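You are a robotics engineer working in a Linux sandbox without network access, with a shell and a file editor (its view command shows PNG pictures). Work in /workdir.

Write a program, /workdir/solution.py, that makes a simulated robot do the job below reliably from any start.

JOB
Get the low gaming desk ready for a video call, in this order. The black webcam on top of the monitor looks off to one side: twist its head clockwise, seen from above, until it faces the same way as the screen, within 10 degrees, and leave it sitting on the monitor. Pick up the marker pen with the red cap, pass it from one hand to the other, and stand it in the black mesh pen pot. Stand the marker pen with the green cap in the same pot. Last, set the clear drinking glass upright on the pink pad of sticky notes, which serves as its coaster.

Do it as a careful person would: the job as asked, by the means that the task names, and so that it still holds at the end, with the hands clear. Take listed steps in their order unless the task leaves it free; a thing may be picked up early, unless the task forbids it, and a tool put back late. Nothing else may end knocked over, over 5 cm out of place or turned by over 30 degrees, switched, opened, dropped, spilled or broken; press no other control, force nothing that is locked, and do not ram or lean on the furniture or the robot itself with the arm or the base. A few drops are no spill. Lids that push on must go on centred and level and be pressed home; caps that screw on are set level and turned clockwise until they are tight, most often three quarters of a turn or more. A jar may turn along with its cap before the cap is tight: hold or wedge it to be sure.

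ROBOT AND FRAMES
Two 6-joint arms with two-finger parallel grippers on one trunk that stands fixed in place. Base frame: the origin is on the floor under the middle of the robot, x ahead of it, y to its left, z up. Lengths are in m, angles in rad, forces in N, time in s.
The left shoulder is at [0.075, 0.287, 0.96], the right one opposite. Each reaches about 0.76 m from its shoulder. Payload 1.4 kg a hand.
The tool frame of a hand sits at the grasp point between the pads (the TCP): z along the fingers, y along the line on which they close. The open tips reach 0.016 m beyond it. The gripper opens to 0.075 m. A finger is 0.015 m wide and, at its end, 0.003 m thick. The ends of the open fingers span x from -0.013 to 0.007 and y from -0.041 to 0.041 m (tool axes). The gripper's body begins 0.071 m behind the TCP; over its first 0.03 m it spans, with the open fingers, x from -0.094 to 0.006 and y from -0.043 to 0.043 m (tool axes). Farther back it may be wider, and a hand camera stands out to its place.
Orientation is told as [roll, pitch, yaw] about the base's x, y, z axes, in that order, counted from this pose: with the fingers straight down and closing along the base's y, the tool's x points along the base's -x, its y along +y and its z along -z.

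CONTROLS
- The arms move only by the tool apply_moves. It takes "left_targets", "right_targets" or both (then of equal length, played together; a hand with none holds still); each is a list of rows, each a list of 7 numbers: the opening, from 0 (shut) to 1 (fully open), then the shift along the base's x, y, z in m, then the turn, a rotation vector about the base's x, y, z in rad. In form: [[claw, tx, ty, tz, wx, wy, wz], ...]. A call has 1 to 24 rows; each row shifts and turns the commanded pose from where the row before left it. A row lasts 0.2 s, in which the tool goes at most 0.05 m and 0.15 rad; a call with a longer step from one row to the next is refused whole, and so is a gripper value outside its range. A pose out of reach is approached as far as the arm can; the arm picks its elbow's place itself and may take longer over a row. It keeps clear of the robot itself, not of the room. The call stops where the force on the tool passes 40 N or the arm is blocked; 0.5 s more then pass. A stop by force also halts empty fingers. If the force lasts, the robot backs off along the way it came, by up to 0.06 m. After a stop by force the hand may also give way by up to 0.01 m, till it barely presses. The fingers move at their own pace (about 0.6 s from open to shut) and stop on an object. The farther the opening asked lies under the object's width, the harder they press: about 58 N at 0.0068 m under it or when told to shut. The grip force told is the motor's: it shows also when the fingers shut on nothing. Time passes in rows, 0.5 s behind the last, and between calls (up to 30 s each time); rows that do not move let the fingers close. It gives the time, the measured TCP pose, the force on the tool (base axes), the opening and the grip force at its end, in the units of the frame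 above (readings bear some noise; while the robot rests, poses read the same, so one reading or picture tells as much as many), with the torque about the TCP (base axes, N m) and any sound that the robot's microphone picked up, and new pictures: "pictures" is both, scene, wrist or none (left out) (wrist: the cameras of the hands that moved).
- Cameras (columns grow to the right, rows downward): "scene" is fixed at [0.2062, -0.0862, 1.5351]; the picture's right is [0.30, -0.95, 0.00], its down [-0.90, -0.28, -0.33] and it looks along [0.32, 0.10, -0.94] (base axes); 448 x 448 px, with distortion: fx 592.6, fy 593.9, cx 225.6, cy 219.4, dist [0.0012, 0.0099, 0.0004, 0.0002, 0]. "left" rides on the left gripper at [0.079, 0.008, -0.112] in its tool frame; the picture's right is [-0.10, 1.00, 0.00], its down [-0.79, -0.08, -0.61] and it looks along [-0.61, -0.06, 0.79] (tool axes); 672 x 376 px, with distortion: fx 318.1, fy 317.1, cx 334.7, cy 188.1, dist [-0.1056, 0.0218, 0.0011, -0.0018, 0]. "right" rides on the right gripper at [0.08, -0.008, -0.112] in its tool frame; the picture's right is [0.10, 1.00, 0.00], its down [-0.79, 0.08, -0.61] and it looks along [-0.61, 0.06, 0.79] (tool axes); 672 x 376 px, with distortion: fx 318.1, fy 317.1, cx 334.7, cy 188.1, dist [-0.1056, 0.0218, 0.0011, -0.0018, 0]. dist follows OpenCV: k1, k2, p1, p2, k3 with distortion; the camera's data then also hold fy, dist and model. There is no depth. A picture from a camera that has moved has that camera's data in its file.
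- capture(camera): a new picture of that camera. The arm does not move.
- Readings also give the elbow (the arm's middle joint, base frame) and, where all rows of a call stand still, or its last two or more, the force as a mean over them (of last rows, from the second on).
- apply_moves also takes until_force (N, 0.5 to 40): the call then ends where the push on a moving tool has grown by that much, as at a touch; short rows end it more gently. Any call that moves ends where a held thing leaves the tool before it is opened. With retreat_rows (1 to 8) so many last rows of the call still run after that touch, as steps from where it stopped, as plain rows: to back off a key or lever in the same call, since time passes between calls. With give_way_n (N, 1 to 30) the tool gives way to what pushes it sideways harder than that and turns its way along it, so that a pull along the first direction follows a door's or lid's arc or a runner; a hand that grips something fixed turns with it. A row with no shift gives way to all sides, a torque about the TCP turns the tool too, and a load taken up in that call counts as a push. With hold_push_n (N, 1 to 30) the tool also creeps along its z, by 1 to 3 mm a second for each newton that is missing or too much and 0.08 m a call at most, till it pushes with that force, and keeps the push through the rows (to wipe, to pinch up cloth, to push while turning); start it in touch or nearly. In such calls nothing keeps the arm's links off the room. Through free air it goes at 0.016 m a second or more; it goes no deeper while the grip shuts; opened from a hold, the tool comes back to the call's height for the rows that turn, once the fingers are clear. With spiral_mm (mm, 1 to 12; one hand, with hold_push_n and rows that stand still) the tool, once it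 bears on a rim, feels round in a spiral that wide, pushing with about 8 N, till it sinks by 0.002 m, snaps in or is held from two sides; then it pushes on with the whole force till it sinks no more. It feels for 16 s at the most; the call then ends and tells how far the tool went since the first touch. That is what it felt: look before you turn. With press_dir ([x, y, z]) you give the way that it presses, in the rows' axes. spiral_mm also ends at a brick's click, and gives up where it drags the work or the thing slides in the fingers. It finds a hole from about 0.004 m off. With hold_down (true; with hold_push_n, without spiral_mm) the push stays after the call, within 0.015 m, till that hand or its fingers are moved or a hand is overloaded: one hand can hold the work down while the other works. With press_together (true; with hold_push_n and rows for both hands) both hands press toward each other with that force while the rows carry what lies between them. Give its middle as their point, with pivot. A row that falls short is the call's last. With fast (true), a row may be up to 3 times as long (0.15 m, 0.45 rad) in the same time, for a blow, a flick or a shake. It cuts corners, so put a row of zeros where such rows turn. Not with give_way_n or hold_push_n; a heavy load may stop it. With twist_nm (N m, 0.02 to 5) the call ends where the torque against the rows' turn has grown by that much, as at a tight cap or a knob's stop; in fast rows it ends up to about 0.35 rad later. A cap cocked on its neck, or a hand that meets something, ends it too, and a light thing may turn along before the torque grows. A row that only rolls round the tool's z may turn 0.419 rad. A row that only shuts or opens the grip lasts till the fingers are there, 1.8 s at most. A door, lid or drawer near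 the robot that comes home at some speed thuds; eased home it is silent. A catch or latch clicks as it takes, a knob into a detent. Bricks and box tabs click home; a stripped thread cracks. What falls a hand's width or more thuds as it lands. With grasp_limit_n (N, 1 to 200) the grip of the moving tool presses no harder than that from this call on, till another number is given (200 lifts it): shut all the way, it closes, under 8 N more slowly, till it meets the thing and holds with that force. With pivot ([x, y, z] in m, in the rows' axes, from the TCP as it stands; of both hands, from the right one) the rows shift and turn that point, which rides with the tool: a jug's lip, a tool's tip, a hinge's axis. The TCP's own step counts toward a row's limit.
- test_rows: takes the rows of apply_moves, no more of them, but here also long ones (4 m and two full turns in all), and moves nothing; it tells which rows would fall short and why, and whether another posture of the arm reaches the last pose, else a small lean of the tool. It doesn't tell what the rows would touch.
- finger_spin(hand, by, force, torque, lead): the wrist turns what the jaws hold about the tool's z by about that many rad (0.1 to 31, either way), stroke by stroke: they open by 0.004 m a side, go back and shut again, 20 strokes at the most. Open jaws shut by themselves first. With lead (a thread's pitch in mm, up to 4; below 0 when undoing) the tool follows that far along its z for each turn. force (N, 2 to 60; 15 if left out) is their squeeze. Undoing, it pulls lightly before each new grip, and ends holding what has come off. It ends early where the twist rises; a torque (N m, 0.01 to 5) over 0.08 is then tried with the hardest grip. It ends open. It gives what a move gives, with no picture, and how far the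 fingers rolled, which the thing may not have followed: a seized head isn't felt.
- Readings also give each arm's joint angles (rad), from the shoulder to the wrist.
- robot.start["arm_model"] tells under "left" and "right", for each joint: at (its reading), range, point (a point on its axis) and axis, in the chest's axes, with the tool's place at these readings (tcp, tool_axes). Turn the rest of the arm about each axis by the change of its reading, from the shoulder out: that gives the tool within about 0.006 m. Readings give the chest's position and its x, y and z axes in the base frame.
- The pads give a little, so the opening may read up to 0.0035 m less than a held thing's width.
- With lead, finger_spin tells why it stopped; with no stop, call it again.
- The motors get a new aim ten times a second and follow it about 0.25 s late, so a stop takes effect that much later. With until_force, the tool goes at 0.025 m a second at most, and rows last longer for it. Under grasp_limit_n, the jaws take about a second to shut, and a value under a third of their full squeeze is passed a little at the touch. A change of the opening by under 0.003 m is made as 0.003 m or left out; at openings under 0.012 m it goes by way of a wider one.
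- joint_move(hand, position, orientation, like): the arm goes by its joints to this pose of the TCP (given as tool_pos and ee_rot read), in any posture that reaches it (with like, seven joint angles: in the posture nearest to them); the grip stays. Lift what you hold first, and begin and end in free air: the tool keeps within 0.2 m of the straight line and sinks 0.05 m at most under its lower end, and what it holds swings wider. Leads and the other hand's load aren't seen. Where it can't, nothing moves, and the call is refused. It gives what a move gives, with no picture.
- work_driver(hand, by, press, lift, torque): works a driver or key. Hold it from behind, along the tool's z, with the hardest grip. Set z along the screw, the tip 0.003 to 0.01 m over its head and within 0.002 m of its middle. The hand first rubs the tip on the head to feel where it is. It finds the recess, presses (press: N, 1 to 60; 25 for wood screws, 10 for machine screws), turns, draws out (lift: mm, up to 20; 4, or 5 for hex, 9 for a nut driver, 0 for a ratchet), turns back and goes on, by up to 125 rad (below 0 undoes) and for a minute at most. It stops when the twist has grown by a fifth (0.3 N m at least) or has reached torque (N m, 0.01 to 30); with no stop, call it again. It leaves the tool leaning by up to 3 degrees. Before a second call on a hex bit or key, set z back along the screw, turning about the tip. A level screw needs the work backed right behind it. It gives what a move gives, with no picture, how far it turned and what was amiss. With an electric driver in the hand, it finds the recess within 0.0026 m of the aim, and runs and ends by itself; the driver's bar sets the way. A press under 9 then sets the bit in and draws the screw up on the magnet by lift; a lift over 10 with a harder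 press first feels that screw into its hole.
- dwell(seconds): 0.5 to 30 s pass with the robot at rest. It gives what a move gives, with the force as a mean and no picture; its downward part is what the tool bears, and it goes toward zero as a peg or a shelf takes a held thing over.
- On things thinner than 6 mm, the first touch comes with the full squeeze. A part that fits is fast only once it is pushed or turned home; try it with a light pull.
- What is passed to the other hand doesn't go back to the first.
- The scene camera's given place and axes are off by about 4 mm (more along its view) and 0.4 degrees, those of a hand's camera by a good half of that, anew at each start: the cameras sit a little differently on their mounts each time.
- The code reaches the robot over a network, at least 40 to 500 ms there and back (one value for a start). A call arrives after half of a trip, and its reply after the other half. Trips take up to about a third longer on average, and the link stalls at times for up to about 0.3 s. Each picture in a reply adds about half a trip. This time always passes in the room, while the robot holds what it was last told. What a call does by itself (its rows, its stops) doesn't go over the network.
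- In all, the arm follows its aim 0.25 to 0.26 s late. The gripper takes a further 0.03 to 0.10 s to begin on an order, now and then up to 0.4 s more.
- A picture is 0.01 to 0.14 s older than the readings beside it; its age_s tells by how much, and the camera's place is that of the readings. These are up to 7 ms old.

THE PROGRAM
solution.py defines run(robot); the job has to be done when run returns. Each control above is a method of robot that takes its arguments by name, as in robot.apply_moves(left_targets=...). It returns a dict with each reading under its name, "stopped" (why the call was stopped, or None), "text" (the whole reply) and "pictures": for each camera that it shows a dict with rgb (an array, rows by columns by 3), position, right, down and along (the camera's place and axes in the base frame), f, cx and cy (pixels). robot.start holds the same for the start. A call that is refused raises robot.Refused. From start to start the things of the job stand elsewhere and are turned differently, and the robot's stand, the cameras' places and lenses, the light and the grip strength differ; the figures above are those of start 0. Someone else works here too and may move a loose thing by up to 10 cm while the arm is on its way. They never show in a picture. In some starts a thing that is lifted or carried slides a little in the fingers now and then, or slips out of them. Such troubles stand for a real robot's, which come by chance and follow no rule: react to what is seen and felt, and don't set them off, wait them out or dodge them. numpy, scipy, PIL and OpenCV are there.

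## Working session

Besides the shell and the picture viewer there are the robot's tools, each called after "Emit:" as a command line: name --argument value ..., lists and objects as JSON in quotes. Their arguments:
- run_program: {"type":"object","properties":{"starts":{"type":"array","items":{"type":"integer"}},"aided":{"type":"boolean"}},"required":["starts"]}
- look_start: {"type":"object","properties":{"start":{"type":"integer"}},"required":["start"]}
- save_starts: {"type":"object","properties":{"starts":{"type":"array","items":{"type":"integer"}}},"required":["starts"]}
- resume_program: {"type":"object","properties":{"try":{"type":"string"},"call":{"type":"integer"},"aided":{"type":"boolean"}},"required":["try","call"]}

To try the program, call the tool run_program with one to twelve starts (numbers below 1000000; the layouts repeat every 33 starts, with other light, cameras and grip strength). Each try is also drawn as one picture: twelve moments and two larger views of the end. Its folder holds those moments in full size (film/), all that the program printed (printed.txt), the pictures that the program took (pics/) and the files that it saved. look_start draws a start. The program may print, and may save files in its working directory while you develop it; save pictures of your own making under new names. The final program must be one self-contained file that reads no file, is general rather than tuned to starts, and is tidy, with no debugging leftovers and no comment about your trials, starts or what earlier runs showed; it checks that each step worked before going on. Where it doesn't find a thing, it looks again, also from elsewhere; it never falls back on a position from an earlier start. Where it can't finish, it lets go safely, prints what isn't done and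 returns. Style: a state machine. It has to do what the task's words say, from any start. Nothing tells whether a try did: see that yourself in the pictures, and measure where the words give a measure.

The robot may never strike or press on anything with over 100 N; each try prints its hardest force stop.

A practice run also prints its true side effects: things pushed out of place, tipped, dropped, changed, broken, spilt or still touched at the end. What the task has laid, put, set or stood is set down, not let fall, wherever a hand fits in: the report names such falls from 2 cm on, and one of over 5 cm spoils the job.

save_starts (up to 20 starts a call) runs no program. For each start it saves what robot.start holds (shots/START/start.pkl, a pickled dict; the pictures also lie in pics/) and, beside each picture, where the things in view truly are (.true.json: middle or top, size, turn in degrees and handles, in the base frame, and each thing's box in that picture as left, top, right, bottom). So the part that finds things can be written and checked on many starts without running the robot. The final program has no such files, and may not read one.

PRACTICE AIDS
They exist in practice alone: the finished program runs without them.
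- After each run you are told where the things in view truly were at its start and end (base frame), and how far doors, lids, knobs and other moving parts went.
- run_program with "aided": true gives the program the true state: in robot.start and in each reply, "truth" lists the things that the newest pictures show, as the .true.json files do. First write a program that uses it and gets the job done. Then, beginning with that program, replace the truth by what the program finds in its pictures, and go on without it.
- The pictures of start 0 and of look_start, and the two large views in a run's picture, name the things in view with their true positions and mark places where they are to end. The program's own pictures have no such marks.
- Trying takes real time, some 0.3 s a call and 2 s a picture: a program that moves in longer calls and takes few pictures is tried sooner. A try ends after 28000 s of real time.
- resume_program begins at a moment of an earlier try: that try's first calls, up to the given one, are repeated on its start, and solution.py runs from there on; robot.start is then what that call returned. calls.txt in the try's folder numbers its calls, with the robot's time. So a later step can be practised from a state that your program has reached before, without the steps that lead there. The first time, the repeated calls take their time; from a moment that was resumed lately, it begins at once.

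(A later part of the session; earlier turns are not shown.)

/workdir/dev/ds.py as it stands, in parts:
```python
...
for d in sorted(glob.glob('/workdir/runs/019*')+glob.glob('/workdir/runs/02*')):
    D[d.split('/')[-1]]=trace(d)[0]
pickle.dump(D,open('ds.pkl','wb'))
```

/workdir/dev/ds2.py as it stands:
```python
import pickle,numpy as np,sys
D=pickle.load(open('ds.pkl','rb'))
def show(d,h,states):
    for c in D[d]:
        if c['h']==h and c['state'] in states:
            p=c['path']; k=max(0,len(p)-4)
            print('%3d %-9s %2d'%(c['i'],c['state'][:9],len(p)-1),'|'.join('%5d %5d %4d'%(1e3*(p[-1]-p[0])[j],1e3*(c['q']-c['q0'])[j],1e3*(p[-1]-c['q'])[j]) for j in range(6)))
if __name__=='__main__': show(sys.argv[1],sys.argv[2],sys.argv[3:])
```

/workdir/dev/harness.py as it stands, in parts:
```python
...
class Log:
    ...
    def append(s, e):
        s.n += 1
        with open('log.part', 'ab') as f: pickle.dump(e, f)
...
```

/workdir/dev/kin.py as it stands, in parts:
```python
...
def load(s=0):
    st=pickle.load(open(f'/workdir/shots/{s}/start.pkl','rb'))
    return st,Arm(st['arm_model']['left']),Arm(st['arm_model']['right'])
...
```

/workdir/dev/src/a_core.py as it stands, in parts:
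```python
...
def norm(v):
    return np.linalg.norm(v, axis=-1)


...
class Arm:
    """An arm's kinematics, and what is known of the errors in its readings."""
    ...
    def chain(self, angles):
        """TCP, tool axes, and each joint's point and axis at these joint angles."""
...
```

```bash
cd /workdir/dev; sed -i "s#    D\[d.split('/')\[-1\]\]=trace(d)\[0\]#    if os.path.exists(d+'/log.pkl'): D[d.split('/')[-1]]=trace(d)[0]#" ds.py; time python3 ds.py; python3 ds2.py 022_start43 left survey find_webcam twist_webcam find_pen pick_pen
```

```text
  1 survey     6  -275  -267   -8| -196  -187   -9|  239   234    4|  -48   -46   -2|  -14    -9   -5| -273  -265   -8
 19 survey    11   294   287    0| -131  -145    4|  686   679   12|-1304 -1295  -12|  179   169    5|   43    42   -7
 21 survey    10   218   218    0|  655   647   11| -839  -820   -7|  979   960    7|   42    56   -8|  664   655    1
 23 survey    15  -437  -433   -4| -331  -310   -8|  538   529    2| -495  -490    2| -460  -461   -7|-1561 -1553   -5
 25 survey    13   311   307    0|  810   788   12| -722  -716   -3|  410   410    2|  132   133   -7| 1143  1135    2
 27 survey    11   332   329    2|   13    14   11|  588   583    1|-1096 -1096    2|  580   563    8|  634   627    9
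 29 survey    13  -593  -583   -7| -103   -78  -12|  293   294    0| -256  -257    2| -650  -636   -4|-1555 -1543   -3
 31 survey    10   261   251    3|  136   114    9| -238  -237   -1|  300   306   -3|  -51   -54   -2| -541  -542   -2
 33 survey    11  -294  -284   -6|   67    67    9|  192   192    0| -811  -812   -3| -644  -634  -13|  297   296   -1
 35 survey    20   -38   -45    0|-1134 -1115   -9| -130  -124   -6| 1746  1740    3|  885   868    4|  755   751    3
 36 find_webc  8   231   228    2|  151   134    7|  -63   -63   -7| -504  -497   -4|  -21   -12   -3|  -58   -51   -4
 38 find_webc  7   298   298    2|  238   236    8| -380  -381   -6|  251   237    9|  381   369    7|  653   639   10
 41 twist_web 11  -428  -422   -3|   86    88    7|    1     3   -8| -206  -207   10| -743  -732   -2|-1105 -1089   -6
 43 twist_web  6    18    11    3|  113   112    7|   30    10   10| -145  -122  -13|   17     6    8|   19     7    6
 45 twist_web  9    27    30    0|   80    78    9|  -72   -57   -3|  -44   -49   -8|   33    36    5|   49    48    7
 46 twist_web  9    16    16    1|   87    87    9|  -74   -73   -4|  -14   -13   -9|    8    10    3|   16    19    4
 47 twist_web  3     0     0    1|    0     2    7|    0    -6    1|    0    -8    0|    0     0    3|    0     0    4
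 49 twist_web 13   -45   -39   -5|   81    67   21| -165  -159   -4|  249   234   14| -207  -199   -5| -360  -347   -9
 50 twist_web 13   -27   -28   -3|  180   189   11| -394  -412   13|  500   516    0| -146  -162   10| -498  -500   -6
 51 twist_web  3     0     2   -5|    0    -2   13|    0    -2   15|    0     2   -2|    0     0   10|    0     0   -6
 52 twist_web 17   -25   -28   -3| -136   -93  -28|  -50   -42    7|  188   188   -3|    4     7    8|  -33   -37   -2
 53 twist_web 16   -23   -24   -2|  -43   -44  -28| -146  -158   18|  209   213   -7|  -11    -1   -2|  -30   -30   -1
 54 find_webc 14   194   187    4| -720  -731  -17| 1247  1257    9| -978  -984   -2|  679   666   11| 1301  1291    9
 56 find_webc  7   294   296    2|  266   242    6| -377  -363   -5|  252   239   11|  371   371   10|  645   646    8
 60 find_pen  21  -103  -104    3|  470   469    8|   82    77    0|  -30   -19    0| -405  -393   -2|  -24   -23    6
 63 find_pen  11    59    59    4|   53    56    5|  588   582    4| -969  -967   -2|   10    13   -5| -733  -722   -4
 65 pick_pen  11  -206  -199   -3|  247   251    2| -279  -280    6|   83    82    0| -352  -351   -6| -940  -946    0
 66 pick_pen  15    70    61    5|  172   169    4| -181  -180    5|  -24   -16   -9|   27    12    8|   77    70    8
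 68 pick_pen  11    44    44    6|  121   121    4| -153  -161   13|   22    22  -10|    8     8    7|   38    37    8
 70 pick_pen   4     6     9    2|   17    16    5|  -24   -28   17|   -4     9  -23|    0     3    5|    6     7    7
 71 pick_pen   4    -9    -7    0|    0     1    5|    8     8   17|   -8   -11  -20|  -14    -3   -5|   -1     2    4
 72 pick_pen   4     7     6    2|    0     4    1|    6     7   16|    0   -11   -9|    0     0   -4|   -7    -4    0
 73 pick_pen   3    -4    -4    1|  -24    -2  -20|    2    -2   20|   16    25  -18|    0    -2   -1|    9    -2   11
 74 pick_pen   3     3     2    3|   -1    -3  -18|    2     8   14|  -12   -14  -16|   10     3    5|    2     9    5
 75 pick_pen   5    11    12    2|   58    33    6|  -66   -64   13|   20    14  -10|    2     2    5|    8     7    6
 76 pick_pen   5    10     2   11|   37    14   30|  -48   -42    6|   -6    21  -38|    2     2    6|   11    11    7
 77 pick_pen   8    16     5   22|   51     6   75|  -51   -56   11|    9    36  -65|    3    41  -32|   11    19    0
 85 find_pen   9   582   576    3|  296   266    8| -685  -668   -2|  792   780   10|  107   121   -3| 1069  1064   10
 88 find_pen  11    51    47    8|   47    53    3|  590   568   18| -975  -946  -18|   11     4    2| -731  -724    3
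 91 find_pen  10  -156  -147   -1|   72    69    5| -239  -234   14|  298   295  -14| -187  -181   -3| -925  -918   -3
 93 find_pen  13  -483  -480   -4| -414  -389  -19|  336   338   12| -117  -133    1|   70    60    6|  586   579    3
105 find_pen   9   562   553    3|  284   256    8| -693  -683    2|  798   796    3|  111   123   -5| 1044  1041    6
108 find_pen  11    41    43    2|   52    56    4|  589   575   16| -972  -953  -15|   -3    -2   -7| -740  -732   -1
111 find_pen  10  -151  -146   -3|   78    76    6| -245  -241   11|  306   299   -8| -186  -184   -9| -922  -918   -6
120 find_pen   9   585   574    3|  278   256    1| -680  -666    7|  791   782    0|  105   119   -5| 1071  1068    7
123 find_pen  11    55    54    5|   53    48    6|  587   580   15| -972  -956  -15|   10     8   -3| -734  -728    1
126 find_pen  10  -158  -150   -3|   79    82    3| -242  -241   14|  294   293  -13| -188  -185   -5| -922  -918   -3
128 find_pen  13  -483  -478   -8| -411  -387  -20|  335   334   14| -114  -129    0|   72    61    5|  585   580    1
140 find_pen   9   562   549    3|  280   252    6| -692  -676    0|  799   796    4|  109   117   -2| 1046  1040    8
143 find_pen  11    43    45    2|   54    54    7|  589   576   11| -972  -957  -11|    0     0   -2| -739  -728   -3
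146 find_pen  10  -157  -152   -3|   80    84    4| -246  -246   11|  307   304   -8| -185  -180   -6| -924  -929    0
155 find_pen   9   586   576    4|  276   253    7| -677  -669    4|  791   785    1|  109   123   -6| 1069  1063    8
158 find_pen  11    56    55    6|   58    60    6|  580   569   14| -969  -951  -16|    9     0    2| -728  -722    1
161 find_pen  10  -163  -155   -1|   78    78    7| -236  -234   12|  292   286  -10| -187  -179   -4| -928  -920   -6
163 find_pen  13  -479  -476   -4| -411  -387  -16|  333   334   12| -113  -122   -2|   69    60    5|  585   572    7
175 find_pen   9   563   552    5|  279   262    0| -689  -692   16|  799   802   -5|  111   119   -2| 1050  1051    6
178 find_pen  11    41    44    3|   48    41    7|  586   584   17| -973  -956  -23|   -1    -2   -2| -745  -736   -2
181 find_pen  10  -154  -149   -1|   84    86    4| -246  -242   14|  306   298  -14| -184  -184   -1| -922  -925    0
190 find_pen   9   585   573    6|  271   248    7| -680  -665   -3|  792   782   10|  112   123   -3| 1070  1063    9
193 find_pen  11    56    57    5|   57    61    4|  583   566   12| -972  -953   -8|    8     7   -1| -730  -717   -3
196 find_pen  10  -163  -152   -5|   77    76    4| -239  -244   18|  300   306  -15| -189  -187   -4| -928  -925   -7
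198 find_pen  13  -481  -483   -3| -407  -384  -19|  334   340   11| -120  -134   -1|   70    60    6|  587   579    1
210 find_pen   9   565   557    3|  275   253    2| -688  -682    6|  800   794    5|  111   119   -2| 1046  1044    4
213 find_pen  11    38    39    3|   53    50    4|  585   574   16| -969  -948  -15|    0    -4    1| -744  -743    2
216 find_pen  10  -153  -147   -3|   80    80    5| -245  -240   12|  305   299   -9| -183  -175   -6| -918  -908   -8
225 find_pen   9   587   576    5|  273   252    5| -678  -668    3|  792   787    1|  109   119    0| 1075  1073    6
228 find_pen  11    54    51    8|   60    60    6|  580   571   13| -972  -957  -13|   11    10    1| -735  -732    3
231 find_pen  10  -162  -152   -1|   76    80    3| -236  -237   13|  294   294  -13| -190  -183   -6| -923  -918   -1
233 find_pen  13  -478  -476   -4| -408  -386  -19|  334   334   12| -114  -127   -1|   69    58    5|  584   577    6
245 find_pen   9   565   559    1|  274   243   11| -688  -668   -6|  800   789    9|  110   119   -3| 1051  1055    2
248 find_pen  11    32    33    0|   59    65    5|  585   562   16| -971  -946  -15|    0    -2   -1| -742  -735   -5
251 find_pen  10  -146  -147    0|   77    79    2| -249  -247   14|  310   309  -13| -184  -185    0| -926  -929   -2
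260 find_pen   9   583   578    2|  271   243    7| -678  -660   -7|  794   783   16|  112   125   -6| 1075  1073    7
263 find_pen  11    53    54    2|   61    63    5|  580   564    9| -974  -947  -10|    6     5   -5| -733  -721   -5
266 find_pen  10  -155  -148   -4|   76    78    3| -241  -241    9|  306   301   -6| -190  -189   -6| -929  -929   -4
268 find_pen  13  -485  -487   -3| -412  -389  -19|  336   338    7| -126  -138    5|   71    50   13|  589   574   10
280 find_pen   9   561   554    3|  277   248    9| -685  -675   -3|  802   799    8|  109   126   -3| 1053  1061    2
283 find_pen  11    41    44    0|   58    63    5|  580   563   12| -972  -949  -14|    1     2   -4| -749  -745   -2
286 find_pen  10  -152  -151    0|   78    74    8| -243  -238    8|  310   307  -11| -186  -187   -3| -922  -923   -1
real	0m42.428s
user	0m41.111s
sys	0m1.289s
```

```bash
cd /workdir/dev; cat > ds3.py <<'E'
import pickle,numpy as np,sys
from scipy.optimize import minimize
np.set_printoptions(precision=1,suppress=True,linewidth=170)
D=pickle.load(open('ds.pkl','rb'))
# zero moves in free air
Z=[]
for d,T in D.items():
    for k,c in enumerate(T):
        if np.abs(c['path'][-1]-c['path'][0]).max()<1e-5: Z.append((c['state'],c['h'],round(c['open'],1),c['J']@(c['q']-c['q0'])*1e3))
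import collections
S=collections.defaultdict(list)
for s,h,o,v in Z: S[s,h,o>0].append(v)
for k,v in S.items(): print(k,len(v),np.mean(v,0),np.std(v,0))
def sel(T):
    """free small moves while going for the pen or the glass"""
    out=[]
    for k,c in enumerate(T):
        ok=c['state'] in('pick_pen','pass_pen','pick_glass') and c['open']>0 and 1e-5<np.abs(c['path'][-1]-c['path'][0]).max()<0.15 and abs(c['F'][2])<9
        out.append(ok)
    return out
W=np.array([0.004,0.011,0.008,0.007,0.007,0.005])
def evaluate(w,gain,bigain,runs=D,verbose=False):
    E=[]
    for d,T in runs.items():
        cen={'left':np.zeros(6),'right':np.zeros(6)}
        for c,ok in zip(T,sel(T)):
            h=c['h']; q=c['q0'].copy(); cc=cen[h]
            cc=np.clip(cc,c['path'][0]-q-w,c['path'][0]-q+w)
            for p in c['path'][1:]: q=np.clip(q,p-cc-w,p-cc+w)
            err=c['q']-q
            if ok: E.append(np.r_[c['J']@err*1e3,err*1e3,np.abs(c['path'][-1]-c['path'][0]).max()*1e3])
            big=np.abs(c['path'][-1]-c['path'][0]).max()>0.15
            cen[h]=cc-(bigain if big else gain)*err
    return np.array(E)
if __name__=='__main__':
  for s in (0,0.3,0.5,0.7,1,1.3):
    for g in (0.3,0.6,1):
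        E=evaluate(W*s,g,1); print(s,g,len(E),np.sqrt((E[:,:9]**2).mean(0)),np.percentile(np.abs(E[:,0]),[90,99]))
E
python3 ds3.py
```

```text
('twist_webcam', 'left', False) 30 [ 0.8 -0.1  0.2] [1.6 1.  1.2]
('twist_webcam', 'left', True) 30 [-0.8  0.2 -1.7] [2.1 1.  3.3]
('pick_pen', 'left', False) 56 [-0.1 -0.1 -0.3] [0.9 0.7 0.5]
('pass_pen', 'right', False) 56 [-0.5  0.4 -0.6] [0.8 0.7 0.8]
('pass_pen', 'left', True) 56 [0.7 0.1 0.2] [0.8 0.5 0.6]
('stand_pen', 'right', True) 56 [ 0.3 -0.  -0.1] [0.7 0.7 0.4]
('pick_glass', 'right', False) 29 [0.3 0.5 0. ] [0.9 0.9 0.5]
('set_glass', 'right', True) 25 [-0.8 -0.2 -1.1] [1.2 0.7 1.8]
('withdraw', 'right', True) 25 [ 0.  -0.1  0. ] [0.4 0.2 0.1]
('withdraw', 'left', True) 25 [2.3 0.6 1.8] [1.4 0.4 0.5]
('pick_glass', 'left', False) 10 [ 0.3 -0.4  0. ] [0.8 1.  0.4]
('set_glass', 'left', True) 10 [ 0.4 -0.2 -0.4] [1.3 1.4 1.5]
('recover', 'right', True) 15 [ 0.9 -0.4  0.9] [0.9 0.5 1.4]
('recover', 'left', True) 16 [-0.5  0.6 -0.8] [6.2 1.1 5.2]
('give_up', 'right', True) 4 [ 0.2 -0.2  0.1] [0.3 0.3 0.2]
('give_up', 'left', True) 4 [0.2 0.1 0.1] [0.3 0.1 0.3]
0 0.3 626 [3.4 2.4 2.8 3.  8.1 5.3 6.6 5.7 4.9] [ 5.9 12.7]
0 0.6 626 [3.4 2.4 2.8 3.  8.1 5.3 6.6 5.7 4.9] [ 5.9 12.7]
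0 1 626 [3.4 2.4 2.8 3.  8.1 5.3 6.6 5.7 4.9] [ 5.9 12.7]
0.3 0.3 626 [2.8 2.  2.3 2.5 6.5 4.8 6.2 4.3 4.3] [ 4.9 10.6]
0.3 0.6 626 [2.7 2.  2.2 2.4 6.2 4.8 6.1 4.1 4.2] [ 4.9 10. ]
0.3 1 626 [2.7 1.9 2.1 2.4 5.9 4.9 6.1 3.8 4. ] [4.5 9.7]
0.5 0.3 626 [2.4 1.7 1.8 2.3 5.2 4.8 6.  3.4 4. ] [3.8 8.7]
0.5 0.6 626 [2.3 1.7 1.7 2.2 4.9 4.9 5.9 3.2 3.9] [3.8 8.3]
0.5 1 626 [2.4 1.7 1.7 2.3 4.7 5.3 6.1 3.1 3.8] [3.9 8.4]
0.7 0.3 626 [2.  1.5 1.4 2.2 4.  5.  6.1 3.  3.9] [3.2 7.1]
0.7 0.6 626 [2.  1.5 1.3 2.3 3.8 5.2 6.1 2.9 3.7] [3.3 6.8]
0.7 1 626 [2.1 1.6 1.3 2.4 3.6 5.8 6.5 3.  3.7] [3.8 6.9]
1 0.3 626 [1.7 1.3 0.9 2.5 2.7 5.4 6.3 3.2 3.9] [3.  5.5]
1 0.6 626 [1.8 1.4 0.9 2.6 2.6 5.8 6.5 3.3 3.9] [3.  5.9]
1 1 626 [2.  1.4 0.9 2.8 2.6 6.3 7.  3.4 4. ] [3.2 6.3]
1.3 0.3 626 [1.7 1.3 0.8 2.9 2.4 5.8 6.7 3.6 4.2] [2.7 5.7]
1.3 0.6 626 [1.8 1.4 0.8 2.9 2.4 6.1 6.9 3.7 4.2] [2.8 6.2]
1.3 1 626 [1.9 1.5 0.8 3.  2.5 6.5 7.4 3.7 4.2] [3.2 6.4]
```

```bash
cd /workdir/dev; cat > ds4.py <<'E'
from ds3 import *
def feats(T,w):
    s={'left':np.zeros(6),'right':np.zeros(6)}; X=[];Y=[];M=[]
    for c,ok in zip(T,sel(T)):
        h=c['h']; s0=s[h].copy(); z=s0.copy()
        for a,b in zip(c['path'],c['path'][1:]): z=np.clip(z+(b-a)/w,-1,1)
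        s[h]=z
        if ok:
            X.append(np.r_[z-s0,(c['path'][-1]-c['path'][0])*10]); Y.append(((c['path'][-1]-c['q'])-(c['path'][0]-c['q0']))*1e3); M.append((c['J'],c['h'],c['state'],c['i']))
    return X,Y,M
for w in (np.full(6,0.003),W,W*1.5):
    X=[];Y=[];M=[]
    for d,T in D.items():
        a,b,m=feats(T,w); X+=a;Y+=b;M+=[(*x,d) for x in m]
    X=np.array(X);Y=np.array(Y)
    B=np.linalg.lstsq(X,Y,rcond=None)[0]; R=Y-X@B
    print(B.T); print('rms',R.std(0),'cart',np.array([m[0]@r for m,r in zip(M,R)]).std(0))
print(np.corrcoef(R.T).round(2).tolist())
C=np.array([m[0]@r for m,r in zip(M,R)])
for h,s in(('left','pick_pen'),('right','pass_pen'),('right','pick_glass'),('left','pick_glass')):
    k=[m[1]==h and m[2]==s for m in M]; print(h,s,sum(k),R[k].std(0),C[k].std(0))
import collections
for d in D:
    k=[m[4]==d and m[1]=='left' for m in M]; print(d,sum(k),R[k].std(0),C[k].std(0))
E
python3 ds4.py | tail -n +65
```

```text
022_start105 17 [2.7 1.8 5.5 5.6 3.8 3.2] [1.4 1.1 0.4]
022_start24 20 [1.9 2.3 3.4 4.7 1.7 2.3] [0.9 0.9 0.6]
022_start35 19 [1.9 2.3 4.6 7.2 3.1 4.3] [1.3 0.9 0.7]
022_start38 21 [2.6 2.8 4.3 5.9 2.1 4.6] [1.4 0.9 0.7]
022_start39 21 [2.5 1.9 4.9 5.8 2.2 4.2] [1.4 0.9 0.7]
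022_start40 20 [2.1 1.3 2.6 4.3 2.9 1.9] [0.7 0.6 0.4]
022_start43 6 [2.2 2.1 5.5 9.6 1.7 4.3] [1.5 1.5 0.7]
022_start68 20 [1.7 3.2 8.  7.5 2.4 3.3] [1.3 0.8 0.7]
022_start72 20 [1.9 2.3 4.8 6.4 2.5 5.5] [1.  0.8 0.6]
numpy/_core/_methods.py:222: RuntimeWarning: Degrees of freedom <= 0 for slice
  ret = _var(a, axis=axis, dtype=dtype, out=out, ddof=ddof,
numpy/_core/_methods.py:180: RuntimeWarning: invalid value encountered in divide
  arrmean = um.true_divide(arrmean, div, out=arrmean,
numpy/_core/_methods.py:211: RuntimeWarning: invalid value encountered in divide
  ret = um.true_divide(
```

```bash
cd /workdir/dev; python3 ds4.py 2>/dev/null | sed -n '17,50p'
```

```text
[[  1.6  -0.2  -0.4  -0.    0.2   0.4   2.1   2.2   1.5   0.7   2.   -2.5]
 [  1.4   3.   -2.5  -1.   -0.5  -1.4 -31.8  52.4  39.6  21.7   7.6  27.3]
 [ -0.6  -0.8   1.4  -0.6  -0.3   0.3   8.4   2.    1.9   2.7   4.8  -8.6]
 [  0.1   0.4   0.7   2.7   0.5   0.2  -0.6   6.    4.9   1.1  -8.2   2.8]
 [  0.1  -0.4  -0.4  -0.2   2.9   0.7  -0.1   8.1   6.8   5.7  15.2  -4.5]
 [  0.5  -0.2  -0.3  -0.    0.3   2.7   0.1   1.5   0.6  -0.9  -0.    0.2]]
rms [2.1 3.3 4.8 5.9 2.9 3.6] cart [1.6 1.2 1.1]
[[  1.9  -0.3  -0.4   0.1   0.3   0.4   0.6   2.4   1.2  -0.2   0.5  -1.7]
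 [  0.3  10.2  -0.7   0.    0.   -0.3  -6.3   6.5   4.9   3.   -0.4   6.7]
 [ -0.3  -0.2   1.8  -1.1  -1.    0.    3.7  -1.2   1.    5.6  10.7  -3.9]
 [ -0.   -0.6   1.2   3.6   1.1   0.4  -0.   10.9   6.8  -1.6 -12.4   0.4]
 [  0.3  -1.   -0.7  -0.5   4.4   0.2  -4.9  11.3   8.3   5.4   7.    1.6]
 [  0.3   1.2   0.3   0.3   0.4   3.5   4.2  -7.7  -6.9  -5.8  -0.3  -5.3]]
rms [2.1 2.5 4.9 5.9 2.8 3.6] cart [1.2 1.  0.7]
[[  2.7   0.1  -0.3   0.3   0.4   0.4  -1.7  -0.2  -1.2  -1.7   1.1  -1.4]
 [ -0.1  15.8   0.1   0.6   0.4   0.3   3.   -6.8  -5.5  -3.6  -3.7  -1.5]
 [ -0.4   0.7   2.9  -1.4  -1.3  -0.1   4.2  -5.2  -1.6   4.8   9.6  -3.2]
 [  0.4  -2.2   1.1   4.4   1.    0.2  -7.   17.7  12.    1.6  -7.7   4.7]
 [  0.7  -0.8  -0.5  -0.3   6.5  -0.1 -10.3   7.3   4.4   2.8   4.1   4.9]
 [  0.1   3.    1.4   0.9   0.4   4.6   3.7 -15.4 -13.2  -9.1   0.5  -6.8]]
rms [2.1 2.4 4.9 5.9 2.8 3.7] cart [1.1 1.  0.7]
[[1.0, -0.07, 0.02, -0.09, 0.49, 0.45], [-0.07, 1.0, -0.52, 0.06, -0.07, 0.01], [0.02, -0.52, 1.0, -0.66, 0.1, 0.05], [-0.09, 0.06, -0.66, 1.0, -0.14, -0.22], [0.49, -0.07, 0.1, -0.14, 1.0, 0.38], [0.45, 0.01, 0.05, -0.22, 0.38, 1.0]]
left pick_pen 406 [2.  2.1 4.8 5.7 2.7 3.5] [1.2 0.9 0.6]
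right pass_pen 88 [2.  2.6 4.3 6.3 3.2 4.9] [1.3 0.9 0.8]
right pick_glass 93 [2.2 3.  6.2 6.3 2.8 2.9] [0.8 1.  0.7]
left pick_glass 39 [2.4 2.8 4.  5.6 3.2 3.3] [1.1 0.8 0.7]
019_start13 16 [1.8 2.3 5.1 6.3 3.1 3.1] [0.6 0.8 0.6]
019_start14 14 [1.9 2.4 3.9 3.5 3.6 3.5] [1.1 0.7 0.5]
019_start15 17 [2.5 1.5 3.3 5.6 2.3 2.9] [1.1 0.9 0.5]
019_start16 12 [1.9 3.4 5.3 3.5 1.8 3.6] [0.9 0.8 0.8]
019_start18 16 [2.4 1.7 4.1 4.  2.1 3.9] [1.5 0.9 0.5]
019_start19 8 [1.7 1.2 2.9 3.8 3.  3. ] [0.9 0.8 0.5]
019_start20 16 [1.8 1.7 3.5 3.9 1.4 2.7] [0.9 1.  0.5]
019_start23 12 [1.9 2.4 4.2 5.3 2.7 3.2] [1.1 0.9 0.7]
```

```bash
cd /workdir/dev; cat > ds5.py <<'E'
import pickle,numpy as np,sys
from scipy.optimize import minimize
np.set_printoptions(precision=2,suppress=True,linewidth=170)
D=pickle.load(open('ds.pkl','rb'))
def okf(c): return c['state'] in('pick_pen','pass_pen','pick_glass') and c['open']>0 and 1e-5<np.abs(c['path'][-1]-c['path'][0]).max()<0.15 and abs(c['F'][2])<9
for T in D.values():
    for c in T: c['ok']=okf(c); c['big']=np.abs(c['path'][-1]-c['path'][0]).max()>0.15
def ev(w,span,g,gb,runs):
    E=[]
    for T in runs:
        s={'left':np.zeros(6),'right':np.zeros(6)}; cen={h:np.zeros(6) for h in s}
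        for c in T:
            h=c['h']; z=s[h]
            for d in np.diff(c['path'],axis=0): z=np.clip(z+d/span,-1,1)
            s[h]=z; err=(c['path'][-1]-c['q'])-(cen[h]+w*z)
            if c['ok']: E.append(np.r_[c['J']@err,err]*1e3)
            cen[h]=cen[h]+(gb if c['big'] else g)*err
    return np.array(E)
R=list(D.values())
w=np.array([2.5,11,2.5,4,4.5,3.5])*1e-3
for g in (0.3,0.5,0.7,1):
  for gb in (0.5,0.8,1):
    E=ev(w,np.maximum(w,0.006),g,gb,R); print(g,gb,np.sqrt((E**2).mean(0)),np.percentile(np.abs(E[:,0]),[90,99]))
for k in (0.5,0.75,1.25,1.5):
    E=ev(w*k,np.maximum(w*k,0.006),0.6,0.9,R); print('k',k,np.sqrt((E**2).mean(0)),np.percentile(np.abs(E[:,0]),[90,99]))
for sp in (0.002,0.004,0.008,0.012,0.02):
    E=ev(w,np.maximum(w,sp),0.6,0.9,R); print('sp',sp,np.sqrt((E**2).mean(0)),np.percentile(np.abs(E[:,0]),[90,99]))
for d,T in D.items():
    o=[]
    for w1 in (7,9,11,13,15,17):
        ww=w.copy(); ww[1]=w1*1e-3; E=ev(ww,np.maximum(ww,0.006),0.6,0.9,[T]); o.append(np.sqrt((E[:,4]**2).mean()) if len(E) else 0)
    print(d,np.array(o))
E
python3 ds5.py
```

```text
0.3 0.5 [1.08 0.87 0.7  2.   2.31 4.3  5.47 2.9  3.43] [1.73 3.48]
0.3 0.8 [1.09 0.89 0.72 2.06 2.39 4.4  5.57 2.97 3.57] [1.75 3.55]
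0.3 1 [1.13 0.92 0.74 2.16 2.47 4.58 5.76 3.13 3.76] [1.83 3.48]
0.5 0.5 [1.1  0.88 0.7  1.99 2.31 4.34 5.5  2.82 3.4 ] [1.8  3.56]
0.5 0.8 [1.11 0.9  0.71 2.01 2.36 4.41 5.57 2.84 3.49] [1.81 3.63]
0.5 1 [1.14 0.92 0.73 2.08 2.43 4.55 5.71 2.97 3.62] [1.87 3.6 ]
0.7 0.5 [1.14 0.92 0.7  2.02 2.34 4.47 5.65 2.8  3.45] [1.88 3.58]
0.7 0.8 [1.15 0.93 0.72 2.02 2.38 4.53 5.69 2.78 3.5 ] [1.88 3.65]
0.7 1 [1.17 0.94 0.73 2.07 2.44 4.64 5.8  2.88 3.61] [1.94 3.65]
1 0.5 [1.24 1.   0.73 2.15 2.47 4.83 6.08 2.83 3.61] [2.09 3.78]
1 0.8 [1.25 1.   0.75 2.14 2.5  4.88 6.1  2.79 3.64] [2.07 3.85]
1 1 [1.27 1.02 0.76 2.16 2.55 4.98 6.17 2.86 3.72] [2.1  3.85]
k 0.5 [2.03 1.48 1.65 2.36 4.82 4.68 5.81 3.86 3.98] [3.25 6.75]
k 0.75 [1.49 1.12 1.11 2.16 3.38 4.57 5.68 3.22 3.7 ] [2.45 4.66]
k 1.25 [1.11 0.93 0.63 1.99 2.2  4.5  5.77 2.86 3.5 ] [1.9  3.25]
k 1.5 [1.19 0.99 0.67 2.03 2.27 4.53 6.   3.07 3.59] [1.91 3.69]
sp 0.002 [1.18 0.93 0.72 2.11 2.39 4.45 5.69 2.88 3.5 ] [1.82 3.78]
sp 0.004 [1.16 0.92 0.72 2.01 2.39 4.46 5.69 2.88 3.49] [1.81 3.84]
sp 0.008 [1.14 0.93 0.72 2.14 2.39 4.55 5.65 3.04 3.66] [1.9  3.51]
sp 0.012 [1.14 0.94 0.71 2.32 2.39 4.64 5.72 3.62 3.9 ] [1.83 3.61]
sp 0.02 [1.67 1.27 1.33 2.51 4.04 4.76 5.89 4.25 4.2 ] [2.7  5.18]
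019_start13 [3.29 2.49 1.88 1.66 2.05 2.14]
019_start14 [2.22 2.27 2.27 2.26 2.26 2.25]
019_start15 [3.69 2.69 2.05 1.97 2.   2.  ]
019_start16 [4.66 3.6  2.75 2.36 2.68 2.68]
019_start18 [3.72 3.38 2.47 1.99 1.99 1.99]
019_start19 [1.48 1.48 1.48 1.48 1.48 1.48]
019_start20 [3.04 2.04 1.55 1.55 1.55 1.55]
019_start23 [3.9  2.6  2.23 2.38 2.38 2.38]
019_start4 [5.77 4.26 2.96 2.27 2.34 2.34]
019_start8 [2.26 2.26 2.26 2.26 2.26 2.26]
020_start17 [1.58 1.58 1.58 1.58 1.58 1.58]
020_start21 [0 0 0 0 0 0]
020_start24 [4.91 3.88 3.16 2.98 3.21 3.23]
020_start25 [3.02 2.3  2.03 2.03 2.03 2.03]
020_start26 [2.5 2.5 2.5 2.5 2.5 2.5]
020_start28 [3.97 2.95 2.19 2.03 2.03 2.03]
020_start29 [3.49 2.46 1.82 1.71 1.72 1.72]
020_start30 [2.2 2.2 2.2 2.2 2.2 2.2]
020_start31 [3.87 3.02 2.41 2.24 2.29 2.29]
020_start32 [4.71 3.41 2.47 2.32 2.32 2.32]
021_start24 [0 0 0 0 0 0]
022_start101 [5.1  3.77 2.81 2.38 2.41 2.84]
022_start105 [2.16 2.16 2.15 2.15 2.14 2.14]
022_start24 [4.56 3.03 2.22 2.18 2.18 2.18]
022_start35 [5.55 4.12 2.93 2.15 1.84 2.17]
022_start38 [4.91 3.4  2.43 2.45 2.49 2.49]
022_start39 [3.76 2.91 2.68 2.76 2.93 2.93]
022_start40 [3.25 1.99 1.37 1.43 1.43 1.43]
022_start43 [6.27 4.22 2.5  2.16 2.16 2.16]
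022_start68 [6.13 4.84 3.63 2.79 2.71 2.77]
022_start72 [2.54 2.08 1.95 1.95 1.95 1.95]
```

```bash
cd /workdir/dev; grep -n "TROUBLE" -B6 -A3 ../runs/022_start101/notes.txt | cut -c1-200; python3 - <<'E'
import pickle,numpy as np
np.set_printoptions(precision=3,suppress=True,linewidth=170)
D=pickle.load(open('ds.pkl','rb'))
for d in('022_start101','022_start43'):
  for c in D[d]:
    if c['h']=='left' and 50<=c['i']<=61:
        print(c['i'],c['state'],len(c['path'])-1,'cmd',c['path'][-1],'q',c['q'],c['F'],c['tcp'])
L=pickle.load(open('../runs/022_start101/log.pkl','rb'))
for i in range(54,60):
    if L[i][1]=='apply_moves': print(i,L[i][3]['clock'],[l for l in L[i][3]['text'].split('\n') if not l.startswith(('right','chest'))][:3])
c=[c for c in D['022_start101'] if c['i']>=55 and c['h']=='left']
print(c[0]['i'],c[0]['path']); print(c[1]['i'],c[1]['path']); print(c[2]['i'],c[2]['path'])
print(np.array(L[0][3]['arm_model']['left']['range']))
E
```

```text
4-head [606.7 100.8 739. ] 38.6 [0.64, 0.73]
5-head l [498.6  28.9 850.9] w 75.0 g 0.0 web[613,96,739] now 40.0 web[619,96,695] y-90 t3
6-== twist_webcam call 41
7-head [608.2 101.9 738.1] 39.9 [0.65, 0.75, 0.06, 0.65]
8-hgrip l [607.7 101.7 743.1] w 26.8 g 14.4 miss [-1.  -1.1 -1.   0.3  0.1 -0.4] web[610,94,740] now 39.9 web[620,95,696] y-90 t2
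9-== find_webcam call 59
10:TROUBLE the left hand is held back
11-trouble l [544.1 128.5 872.3] w 74.6 g 0.0 mar[393,90,409] y-90 t0 mar[417,90,409] y-90 t0
12-trouble r [ 351.2 -318.4  864.8] w 4.0 g 0.0 mar[393,90,409] y-90 t0 mar[417,90,409] y-90 t0
13-trouble l [544.1 128.5 872.3] w 74.6 g 0.0 mar[393,90,409] y-90 t0 mar[417,90,409] y-90 t0
50 twist_webcam 3 cmd [ 0.299  1.021  1.414 -0.109  1.19  -0.455] q [ 0.295  1.038  1.415 -0.103  1.19  -0.452] [-1.4, 1.8, -1.9] [0.611 0.087 0.749]
51 twist_webcam 3 cmd [ 0.289  1.021  1.42  -0.111  1.188 -0.446] q [ 0.293  1.035  1.417 -0.105  1.19  -0.443] [8.7, -2.2, -3.7] [0.611 0.087 0.751]
52 twist_webcam 3 cmd [ 0.289  1.021  1.42  -0.111  1.188 -0.446] q [ 0.29   1.035  1.421 -0.113  1.19  -0.443] [-0.9, 0.4, 0.0] [0.612 0.089 0.75 ]
54 twist_webcam 13 cmd [ 0.245  1.157  1.162  0.233  0.953 -0.827] q [ 0.246  1.127  1.185  0.211  0.948 -0.812] [-6.2, 0.3, 1.6] [0.612 0.088 0.749]
55 twist_webcam 12 cmd [ 0.22   1.478  0.452  0.95   0.809 -1.32 ] q [ 0.223  1.449  0.473  0.934  0.799 -1.311] [-11.6, 1.3, 2.4] [0.611 0.087 0.747]
56 twist_webcam 3 cmd [ 0.22   1.478  0.452  0.95   0.809 -1.32 ] q [ 0.225  1.449  0.45   0.944  0.798 -1.309] [-5.1, 0.8, 2.5] [0.614 0.085 0.754]
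57 twist_webcam 16 cmd [ 0.193  1.375  0.345  1.165  0.811 -1.357] q [ 0.197  1.367  0.337  1.171  0.81  -1.354] [-5.2, 1.1, 1.6] [0.612 0.105 0.822]
58 twist_webcam 15 cmd [ 0.17   1.262  0.345  1.258  0.8   -1.369] q [ 0.175  1.328  0.23   1.312  0.805 -1.368] [-0.8, -0.9, -2.4] [0.609 0.117 0.869]
59 find_webcam 14 cmd [ 0.367  0.484  1.742  0.306  1.543 -0.089] q [ 0.339  1.36   0.026  1.524  1.456 -0.22 ] [-0.1, 0.3, -1.8] [0.549 0.118 0.875]
50 twist_webcam 13 cmd [ 0.265  1.203  0.966  0.77   0.899 -1.285] q [ 0.269  1.192  0.953  0.771  0.888 -1.279] [-8.8, 1.8, 3.8] [0.564 0.086 0.748]
51 twist_webcam 3 cmd [ 0.265  1.203  0.966  0.77   0.899 -1.285] q [ 0.271  1.19   0.951  0.773  0.888 -1.279] [-1.1, 1.0, 0.8] [0.564 0.085 0.75 ]
52 twist_webcam 17 cmd [ 0.239  1.067  0.915  0.959  0.904 -1.318] q [ 0.243  1.096  0.908  0.962  0.895 -1.316] [-4.4, -0.5, -2.8] [0.559 0.103 0.804]
53 twist_webcam 16 cmd [ 0.215  1.024  0.769  1.168  0.892 -1.349] q [ 0.218  1.052  0.75   1.176  0.894 -1.347] [-2.4, -0.5, -2.6] [0.562 0.116 0.864]
54 find_webcam 14 cmd [ 0.409  0.303  2.016  0.19   1.571 -0.047] q [ 0.405  0.321  2.007  0.192  1.56  -0.056] [-0.6, 0.2, -1.2] [0.453 0.132 0.865]
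56 find_webcam 7 cmd [0.704 0.57  1.639 0.442 1.942 0.598] q [0.702 0.564 1.644 0.431 1.932 0.59 ] [-4.4, 4.1, 1.2] [0.447 0.02  0.859]
60 find_pen 21 cmd [0.6   1.041 1.721 0.412 1.537 0.574] q [0.597 1.033 1.721 0.412 1.539 0.567] [-2.8, 3.7, 3.3] [0.335 0.078 0.653]
54 120.1 ['clock: 120.1', 'left_tool_pos: [0.6115, 0.0878, 0.7489]', 'left_ee_rot: [0.138, -0.838, -1.325]']
55 123.3 ['clock: 123.3', 'left_tool_pos: [0.6111, 0.0874, 0.7473]', 'left_ee_rot: [0.145, -0.803, -1.712]']
56 125.9 ['clock: 125.9', 'left_tool_pos: [0.614, 0.0854, 0.7539]', 'left_ee_rot: [0.162, -0.804, -1.724]']
57 129.9 ['clock: 129.9', 'left_tool_pos: [0.6119, 0.1049, 0.8214]', 'left_ee_rot: [0.162, -0.784, -1.726]']
58 133.6 ['clock: 133.6', 'left_tool_pos: [0.6084, 0.1183, 0.8681]', 'left_ee_rot: [0.18, -0.787, -1.726]']
59 137.2 ['clock: 137.2', 'left_tool_pos: [0.5488, 0.1181, 0.8751]', 'left_ee_rot: [-0.061, -0.251, -0.564]']
55 [[ 0.245  1.157  1.162  0.233  0.953 -0.827]
 [ 0.242  1.171  1.127  0.279  0.934 -0.867]
 [ 0.239  1.187  1.09   0.326  0.917 -0.909]
 [ 0.236  1.204  1.049  0.377  0.901 -0.952]
 [ 0.233  1.223  1.004  0.43   0.886 -0.995]
 [ 0.231  1.244  0.956  0.487  0.871 -1.039]
 [ 0.228  1.268  0.902  0.547  0.858 -1.084]
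 [ 0.226  1.295  0.842  0.611  0.846 -1.13 ]
 [ 0.225  1.326  0.773  0.68   0.835 -1.177]
 [ 0.223  1.363  0.693  0.756  0.825 -1.224]
 [ 0.221  1.41   0.594  0.842  0.817 -1.272]
 [ 0.221  1.451  0.508  0.91   0.812 -1.304]
 [ 0.22   1.478  0.452  0.95   0.809 -1.32 ]]
56 [[ 0.22   1.478  0.452  0.95   0.809 -1.32 ]
 [ 0.22   1.478  0.452  0.95   0.809 -1.32 ]
 [ 0.22   1.478  0.452  0.95   0.809 -1.32 ]
 [ 0.22   1.478  0.452  0.95   0.809 -1.32 ]]
57 [[ 0.22   1.478  0.452  0.95   0.809 -1.32 ]
 [ 0.221  1.449  0.454  0.954  0.806 -1.314]
 [ 0.22   1.425  0.456  0.961  0.806 -1.316]
 [ 0.218  1.416  0.458  0.971  0.807 -1.319]
 [ 0.216  1.408  0.459  0.982  0.807 -1.322]
 [ 0.214  1.401  0.454  0.993  0.808 -1.325]
 [ 0.212  1.394  0.444  1.006  0.808 -1.328]
 [ 0.21   1.388  0.441  1.018  0.809 -1.331]
 [ 0.208  1.382  0.437  1.032  0.809 -1.334]
 [ 0.206  1.377  0.432  1.046  0.81  -1.337]
 [ 0.204  1.373  0.425  1.06   0.811 -1.34 ]
 [ 0.202  1.369  0.416  1.076  0.811 -1.343]
 [ 0.2    1.367  0.406  1.092  0.812 -1.346]
 [ 0.198  1.365  0.393  1.11   0.812 -1.349]
 [ 0.196  1.365  0.378  1.129  0.813 -1.352]
 [ 0.194  1.382  0.358  1.15   0.813 -1.355]
 [ 0.193  1.375  0.345  1.165  0.811 -1.357]]
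[[-2.583  3.019]
 [-1.536  2.059]
 [ 0.     0.   ]
 [ 0.035  3.054]
 [-1.536  1.536]
 [ 0.035  3.107]
 [-2.059  2.059]]
```

```bash
cd /workdir/dev; python3 - <<'E'
import pickle,numpy as np,collections
np.set_printoptions(precision=2,suppress=True,linewidth=200)
D=pickle.load(open('ds.pkl','rb'))
S=collections.defaultdict(dict)
for d,T in D.items():
  for c in T:
    k=c['state'],c['h']; m=c['path'][1:,2].min()
    S[k][d]=min(S[k].get(d,9),m)
for k,v in S.items():
    o=sorted(v.items(),key=lambda x:x[1])[:4]; print(k,[(a[4:].replace('start',''),round(float(b),2)) for a,b in o])
exec(open('lib.py').read())
L=pickle.load(open('../runs/022_start101/log.pkl','rb')); a=Arm('left',L[0][3])
for e in np.arange(0,0.7,0.07):
    p=a.chain(np.array([0.2,1.3,e,1.2,0.8,-1.3]))[2]; print(round(e,2),round(1e3*norm(p[3]-p[1]),1),end=' | ')
E
cat off3.py; cat off2.py
```

```text
('survey', 'left') [('101', 1.37), ('14', 1.37), ('35', 1.37), ('68', 1.37)]
('survey', 'right') [('39', 1.47), ('8', 1.51), ('35', 1.51), ('21', 1.51)]
('find_webcam', 'left') [('105', 0.55), ('39', 0.56), ('101', 0.56), ('68', 0.57)]
('twist_webcam', 'left') [('35', 0.34), ('39', 0.34), ('72', 0.34), ('101', 0.34)]
('find_pen', 'left') [('101', 1.28), ('72', 1.28), ('105', 1.29), ('39', 1.29)]
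('pick_pen', 'left') [('72', 1.11), ('39', 1.11), ('105', 1.11), ('101', 1.12)]
('pass_pen', 'left') [('39', 1.34), ('72', 1.35), ('105', 1.35), ('68', 1.36)]
('pass_pen', 'right') [('35', 1.66), ('101', 1.67), ('68', 1.69), ('105', 1.73)]
('stand_pen', 'left') [('101', 1.68), ('68', 1.69), ('35', 1.69), ('72', 1.71)]
('stand_pen', 'right') [('35', 1.01), ('38', 1.09), ('68', 1.1), ('101', 1.13)]
('check_pen', 'left') [('35', 2.03), ('101', 2.04), ('68', 2.04), ('72', 2.1)]
('check_pen', 'right') [('35', 1.47), ('101', 1.49), ('68', 1.49), ('39', 1.59)]
('find_pen', 'right') [('101', 1.56), ('35', 1.56), ('68', 1.57), ('72', 1.67)]
('find_glass', 'right') [('101', 1.48), ('68', 1.48), ('35', 1.5), ('39', 1.58)]
('find_glass', 'left') [('72', 1.27), ('105', 1.28), ('39', 1.28), ('16', 1.29)]
('pick_glass', 'right') [('24', 0.68), ('15', 0.73), ('68', 0.8), ('18', 0.8)]
('set_glass', 'right') [('15', 0.92), ('18', 0.98), ('35', 0.99), ('68', 1.0)]
('withdraw', 'right') [('18', 1.88), ('68', 2.14), ('101', 2.14), ('35', 2.14)]
('withdraw', 'left') [('39', 1.44), ('19', 2.37), ('31', 2.37), ('29', 2.38)]
('pick_glass', 'left') [('68', 1.36), ('72', 1.36), ('35', 1.37), ('39', 1.37)]
('set_glass', 'left') [('72', 1.27), ('39', 1.28), ('105', 1.29), ('35', 1.32)]
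('recover', 'right') [('24', 0.68), ('43', 2.1), ('101', 2.1), ('40', 2.39)]
('recover', 'left') [('101', 0.35), ('43', 1.52), ('40', 2.38), ('24', 2.38)]
('give_up', 'right') [('40', 2.39), ('43', 2.39)]
('give_up', 'left') [('43', 2.06), ('40', 2.39)]
0.0 512.6 | 0.07 514.4 | 0.14 515.7 | 0.21 516.2 | 0.28 516.2 | 0.35 515.5 | 0.42 514.2 | 0.49 512.3 | 0.56 509.7 | 0.63 506.5 | src=open('off2.py').read().split("if __name__")[0]; exec(src)
LL=dict(layouts())
for s in map(int,sys.argv[1:]):
  rng=np.random.default_rng(s); th=LL[s]
  for rep in range(5 if s in(2,6) else 2):
    N=[]; j=make(s,th,rng,1.0); o=[s]; t=time.time()
    try:
        for _ in range(3):
            h,a,g,b=j.plan_glass(); things=np.vstack([vessel_balls(j.pot), *map(pen_balls, j.pens.values())])
            o+=[h.name[0],a*[1,1,1e3],round(1e3*gap(hand_balls(*j.glass_grip(h,j.glass,*a),GLASS_OPENING),things)),(g-j.glass)[:2]*1000]
            if norm(g[:2]-j.pad[:2])<0.01: break
            j.glass=g+np.r_[rng.standard_normal(2)*0.002,0]
    except Trouble as e: o+=['FAIL']
    print(*o,round(time.time()-t),flush=True)
exec(open('lib.py').read()); exec(open('src/d_job.py').read())
import json
def note(*a): N.append(a)
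def body(arm,q):
    tcp,R,P,_=arm.chain(q); pts=np.linspace(P[2],P[3],30)
    d=np.min(np.hypot(np.maximum(pts[:,0]-0.1585,0),np.maximum(np.maximum(0.82-pts[:,2],pts[:,2]-0.863),0)))-0.0495
    c=tcp+R@[.08,0,-.112]
    return min(d, c[0]-0.175 if 0.76<c[2]<0.92 else 1)
class Fake:
    def __init__(s,st): s.start=st; s.n=0
    def test_rows(s,**kw):
        (k,rows),=kw.items(); h=getattr(s.job,k[:-8]); a=Arm(h.name,s.start); a.low[2]=0; q=h.command; p,R=a.chain(q)[:2]; s.n+=1
        for r in rows:
            for _ in range(3):
                p=p+np.array(r[1:4])/3; R=turn(np.array(r[4:])/3)@R; q,e=a.solve(p,R,q)
                if e>0.002 or body(a,q)<0: return {'text':'would fall short'}
        return {'text':'ok'}
def put(j,h,pose):
    q=h.arm.solve(*pose,h.arm.rest)[0]; j.reply=dict(j.reply); j.reply[h.name+'_joint angles']=np.insert(q,2,0).tolist(); h.command=q
def layouts():
    L={}
    for s in range(33):
        th={}
        for f in glob.glob(f'/workdir/shots/{s}/pics/*.true.json'):
            for t in json.load(open(f))['things']: th.setdefault(t['name'],t['centre'])
        if all(k in th for k in('tumbler','pen pot','sticky notes')): L.setdefault(tuple(th['tumbler'][:2]+th['pen pot'][:2]),(s,th))
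    return sorted(L.values(),key=lambda v:v[1]['tumbler'])
def make(s,th,rng,k=1):
    f=Fake(pickle.load(open(f'/workdir/shots/{s}/start.pkl','rb'))); j=f.job=Job(f)
    for h in(j.left,j.right):
        e=rng.standard_normal(9)*Calibration.ARM_SPREAD*k; h.arm.offsets,h.arm.shift=e[:6],e[6:]; put(j,h,j.aside(h))
    j.level=0.308; j.glass=np.r_[th['tumbler'][:2],0.4]; j.pot=np.r_[th['pen pot'][:2],0.406]; j.pad=np.r_[th['sticky notes'][:2],0.318,0]; j.screen=np.array([j.glass[0]+0.19,0,0.5])
    j.pens={red:np.r_[j.pot+[-0.012,0,-0.03],-0.45,0,0.89],green:np.r_[j.pot+[-0.008,0.018,-0.03],-0.42,0.05,0.9]}
    return j
if __name__=='__main__':
  rng=np.random.default_rng(1)
  for s,th in layouts():
    for rep in range(4 if th['tumbler'][0]>0.4 else 1):
        N=[]; j=make(s,th,rng,0.7); o=[s,th['tumbler'][:2]]; t=time.time()
        try:
            for _ in range(3):
                h,a,g,b=j.plan_glass(); o+=[h.name[0],a*[1,1,1e3],b[0],(g-j.glass)[:2]*1000]
                if norm(g[:2]-j.pad[:2])<0.01: break
                j.glass=g+np.r_[rng.standard_normal(2)*0.0015,0]
        except Trouble as e: o+=['FAIL']
        j=make(s,th,rng,0.7); j.hold=np.array([0.013,0,0.046,np.radians(-165)]); put(j,j.right,(np.array([max(j.glass[0]+0.02,0.345),-0.025,0.573]),attitude(90,60)))
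        tp=j.right.pose(); o+=['side',round(1e3*body(j.right.arm,j.right.arm.solve(tp[0]+[-0.03,-0.09,0.03],attitude(52,32),j.right.arm.rest)[0]))]
        for c in(red,green):
            j.colour=c; keep=j.pens[green]
            if c is red: j.pens[green]=np.r_[j.glass+[0.012,0,0.009],0,-1,0]
            try: j.plan_standing(); o+=[N[-1][1],N[-1][3]]
            except Trouble: o+=['FAIL']
        print(*o,round(time.time()-t))
```

```bash
cd /workdir/dev; python3 - <<'E'
import pickle,numpy as np,glob,re
np.set_printoptions(precision=2,suppress=True,linewidth=200)
D=pickle.load(open('ds.pkl','rb'))
exec(open('lib.py').read())
L=pickle.load(open('../runs/022_start101/log.pkl','rb')); a=Arm('left',L[0][3])
for d,T in D.items():
    c=[c for c in T if c['state']=='twist_webcam' and c['open']==0]
    if not c or c[-1]['tcp'][0]<0.59: continue
    c=c[-1]; R=a.chain(c['q'])[1]
    n=open(f'../runs/{d}/notes.txt').read()
    print(d,c['tcp']*1000,'z',np.degrees(np.arcsin(R[:,2])),'elbow',c['path'][-1][2].round(2),c['q'][2],re.findall(r'head l .*?(web.*)',n)[-1])
E
grep -h "hgrip\|^head l" ../runs/01[3457]_start{2,6}/notes.txt | cut -c1-170
```

```text
022_start101 [611.3  87.3 747.1] z [  2.4 -46.4 -43.4] elbow 0.45 0.473 web[613,94,739] now -1.0 web[619,94,694] y-90 t4
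022_start105 [610.   86.6 747.8] z [  2.4 -47.  -42.9] elbow 0.49 0.52 web[612,94,739] now -0.7 web[619,94,695] y-91 t3
022_start35 [612.4  87.9 745.6] z [  2.6 -46.5 -43.4] elbow 0.45 0.464 web[612,94,739] now -1.2 web[619,94,695] y-91 t2
022_start39 [610.9  86.2 747.2] z [  2.6 -46.9 -43. ] elbow 0.49 0.496 web[613,94,739] now -1.0 web[619,95,695] y-90 t4
022_start68 [611.3  88.1 745.8] z [  2.6 -46.4 -43.5] elbow 0.51 0.501 web[612,93,739] now -1.3 web[619,94,695] y-91 t2
022_start72 [610.1  87.5 745.3] z [  3.2 -46.2 -43.7] elbow 0.5 0.579 web[613,94,739] now -0.1 web[619,94,695] y-90 t3
head l [465.7  29.7 849.3] w 75.1 g 0.1 web[613,96,739] now 40.0 web[619,96,695] y-90 t3
hgrip l [605.8 101.5 740.5] w 27.5 g 7.4 miss [-0.3 -2.1  0.9 -0.1  0.1 -0.1] web[611,94,740] now 38.7 web[619,95,696] y-90 t1
head l [463.   30.7 847.1] w 75.1 g 0.0 web[613,93,739] now -0.2 web[619,94,695] y-90 t3
head l [464.5  30.4 850.2] w 74.5 g 0.1 web[613,96,739] now 40.0 web[619,96,695] y-90 t3
hgrip l [605.8 101.7 740.7] w 27.3 g 8.6 miss [-0.2 -1.6  0.6  0.1 -0.1 -0.1] web[612,95,740] now 40.2 web[620,96,696] y-90 t2
head l [463.7  29.8 847. ] w 75.1 g 0.0 web[613,95,739] now -0.7 web[619,95,695] y-89 t4
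head l [464.3  30.4 849.3] w 75.1 g 0.1 web[613,96,739] now 40.0 web[619,96,695] y-90 t3
hgrip l [606.2 100.1 741.5] w 27.5 g 7.3 miss [-0.5 -0.7  0.1  0.1  0.  -0.3] web[612,95,740] now 39.6 web[620,96,695] y-90 t1
head l [465.9  29.8 848. ] w 74.5 g 0.1 web[613,94,739] now -1.0 web[619,95,695] y-90 t4
head l [459.5  30.  850.6] w 74.8 g 0.1 web[613,96,739] now 40.0 web[619,96,695] y-90 t3
hgrip l [603.4  85.  740.5] w 27.2 g 6.8 miss [ 0.2  1.5 -0.7  0.2 -0.2 -0. ] web[612,95,740] now 39.7 web[620,96,696] y-90 t3
head l [458.5  28.3 848.4] w 74.6 g 0.0 web[612,95,739] now -1.3 web[619,95,695] y-90 t3
```

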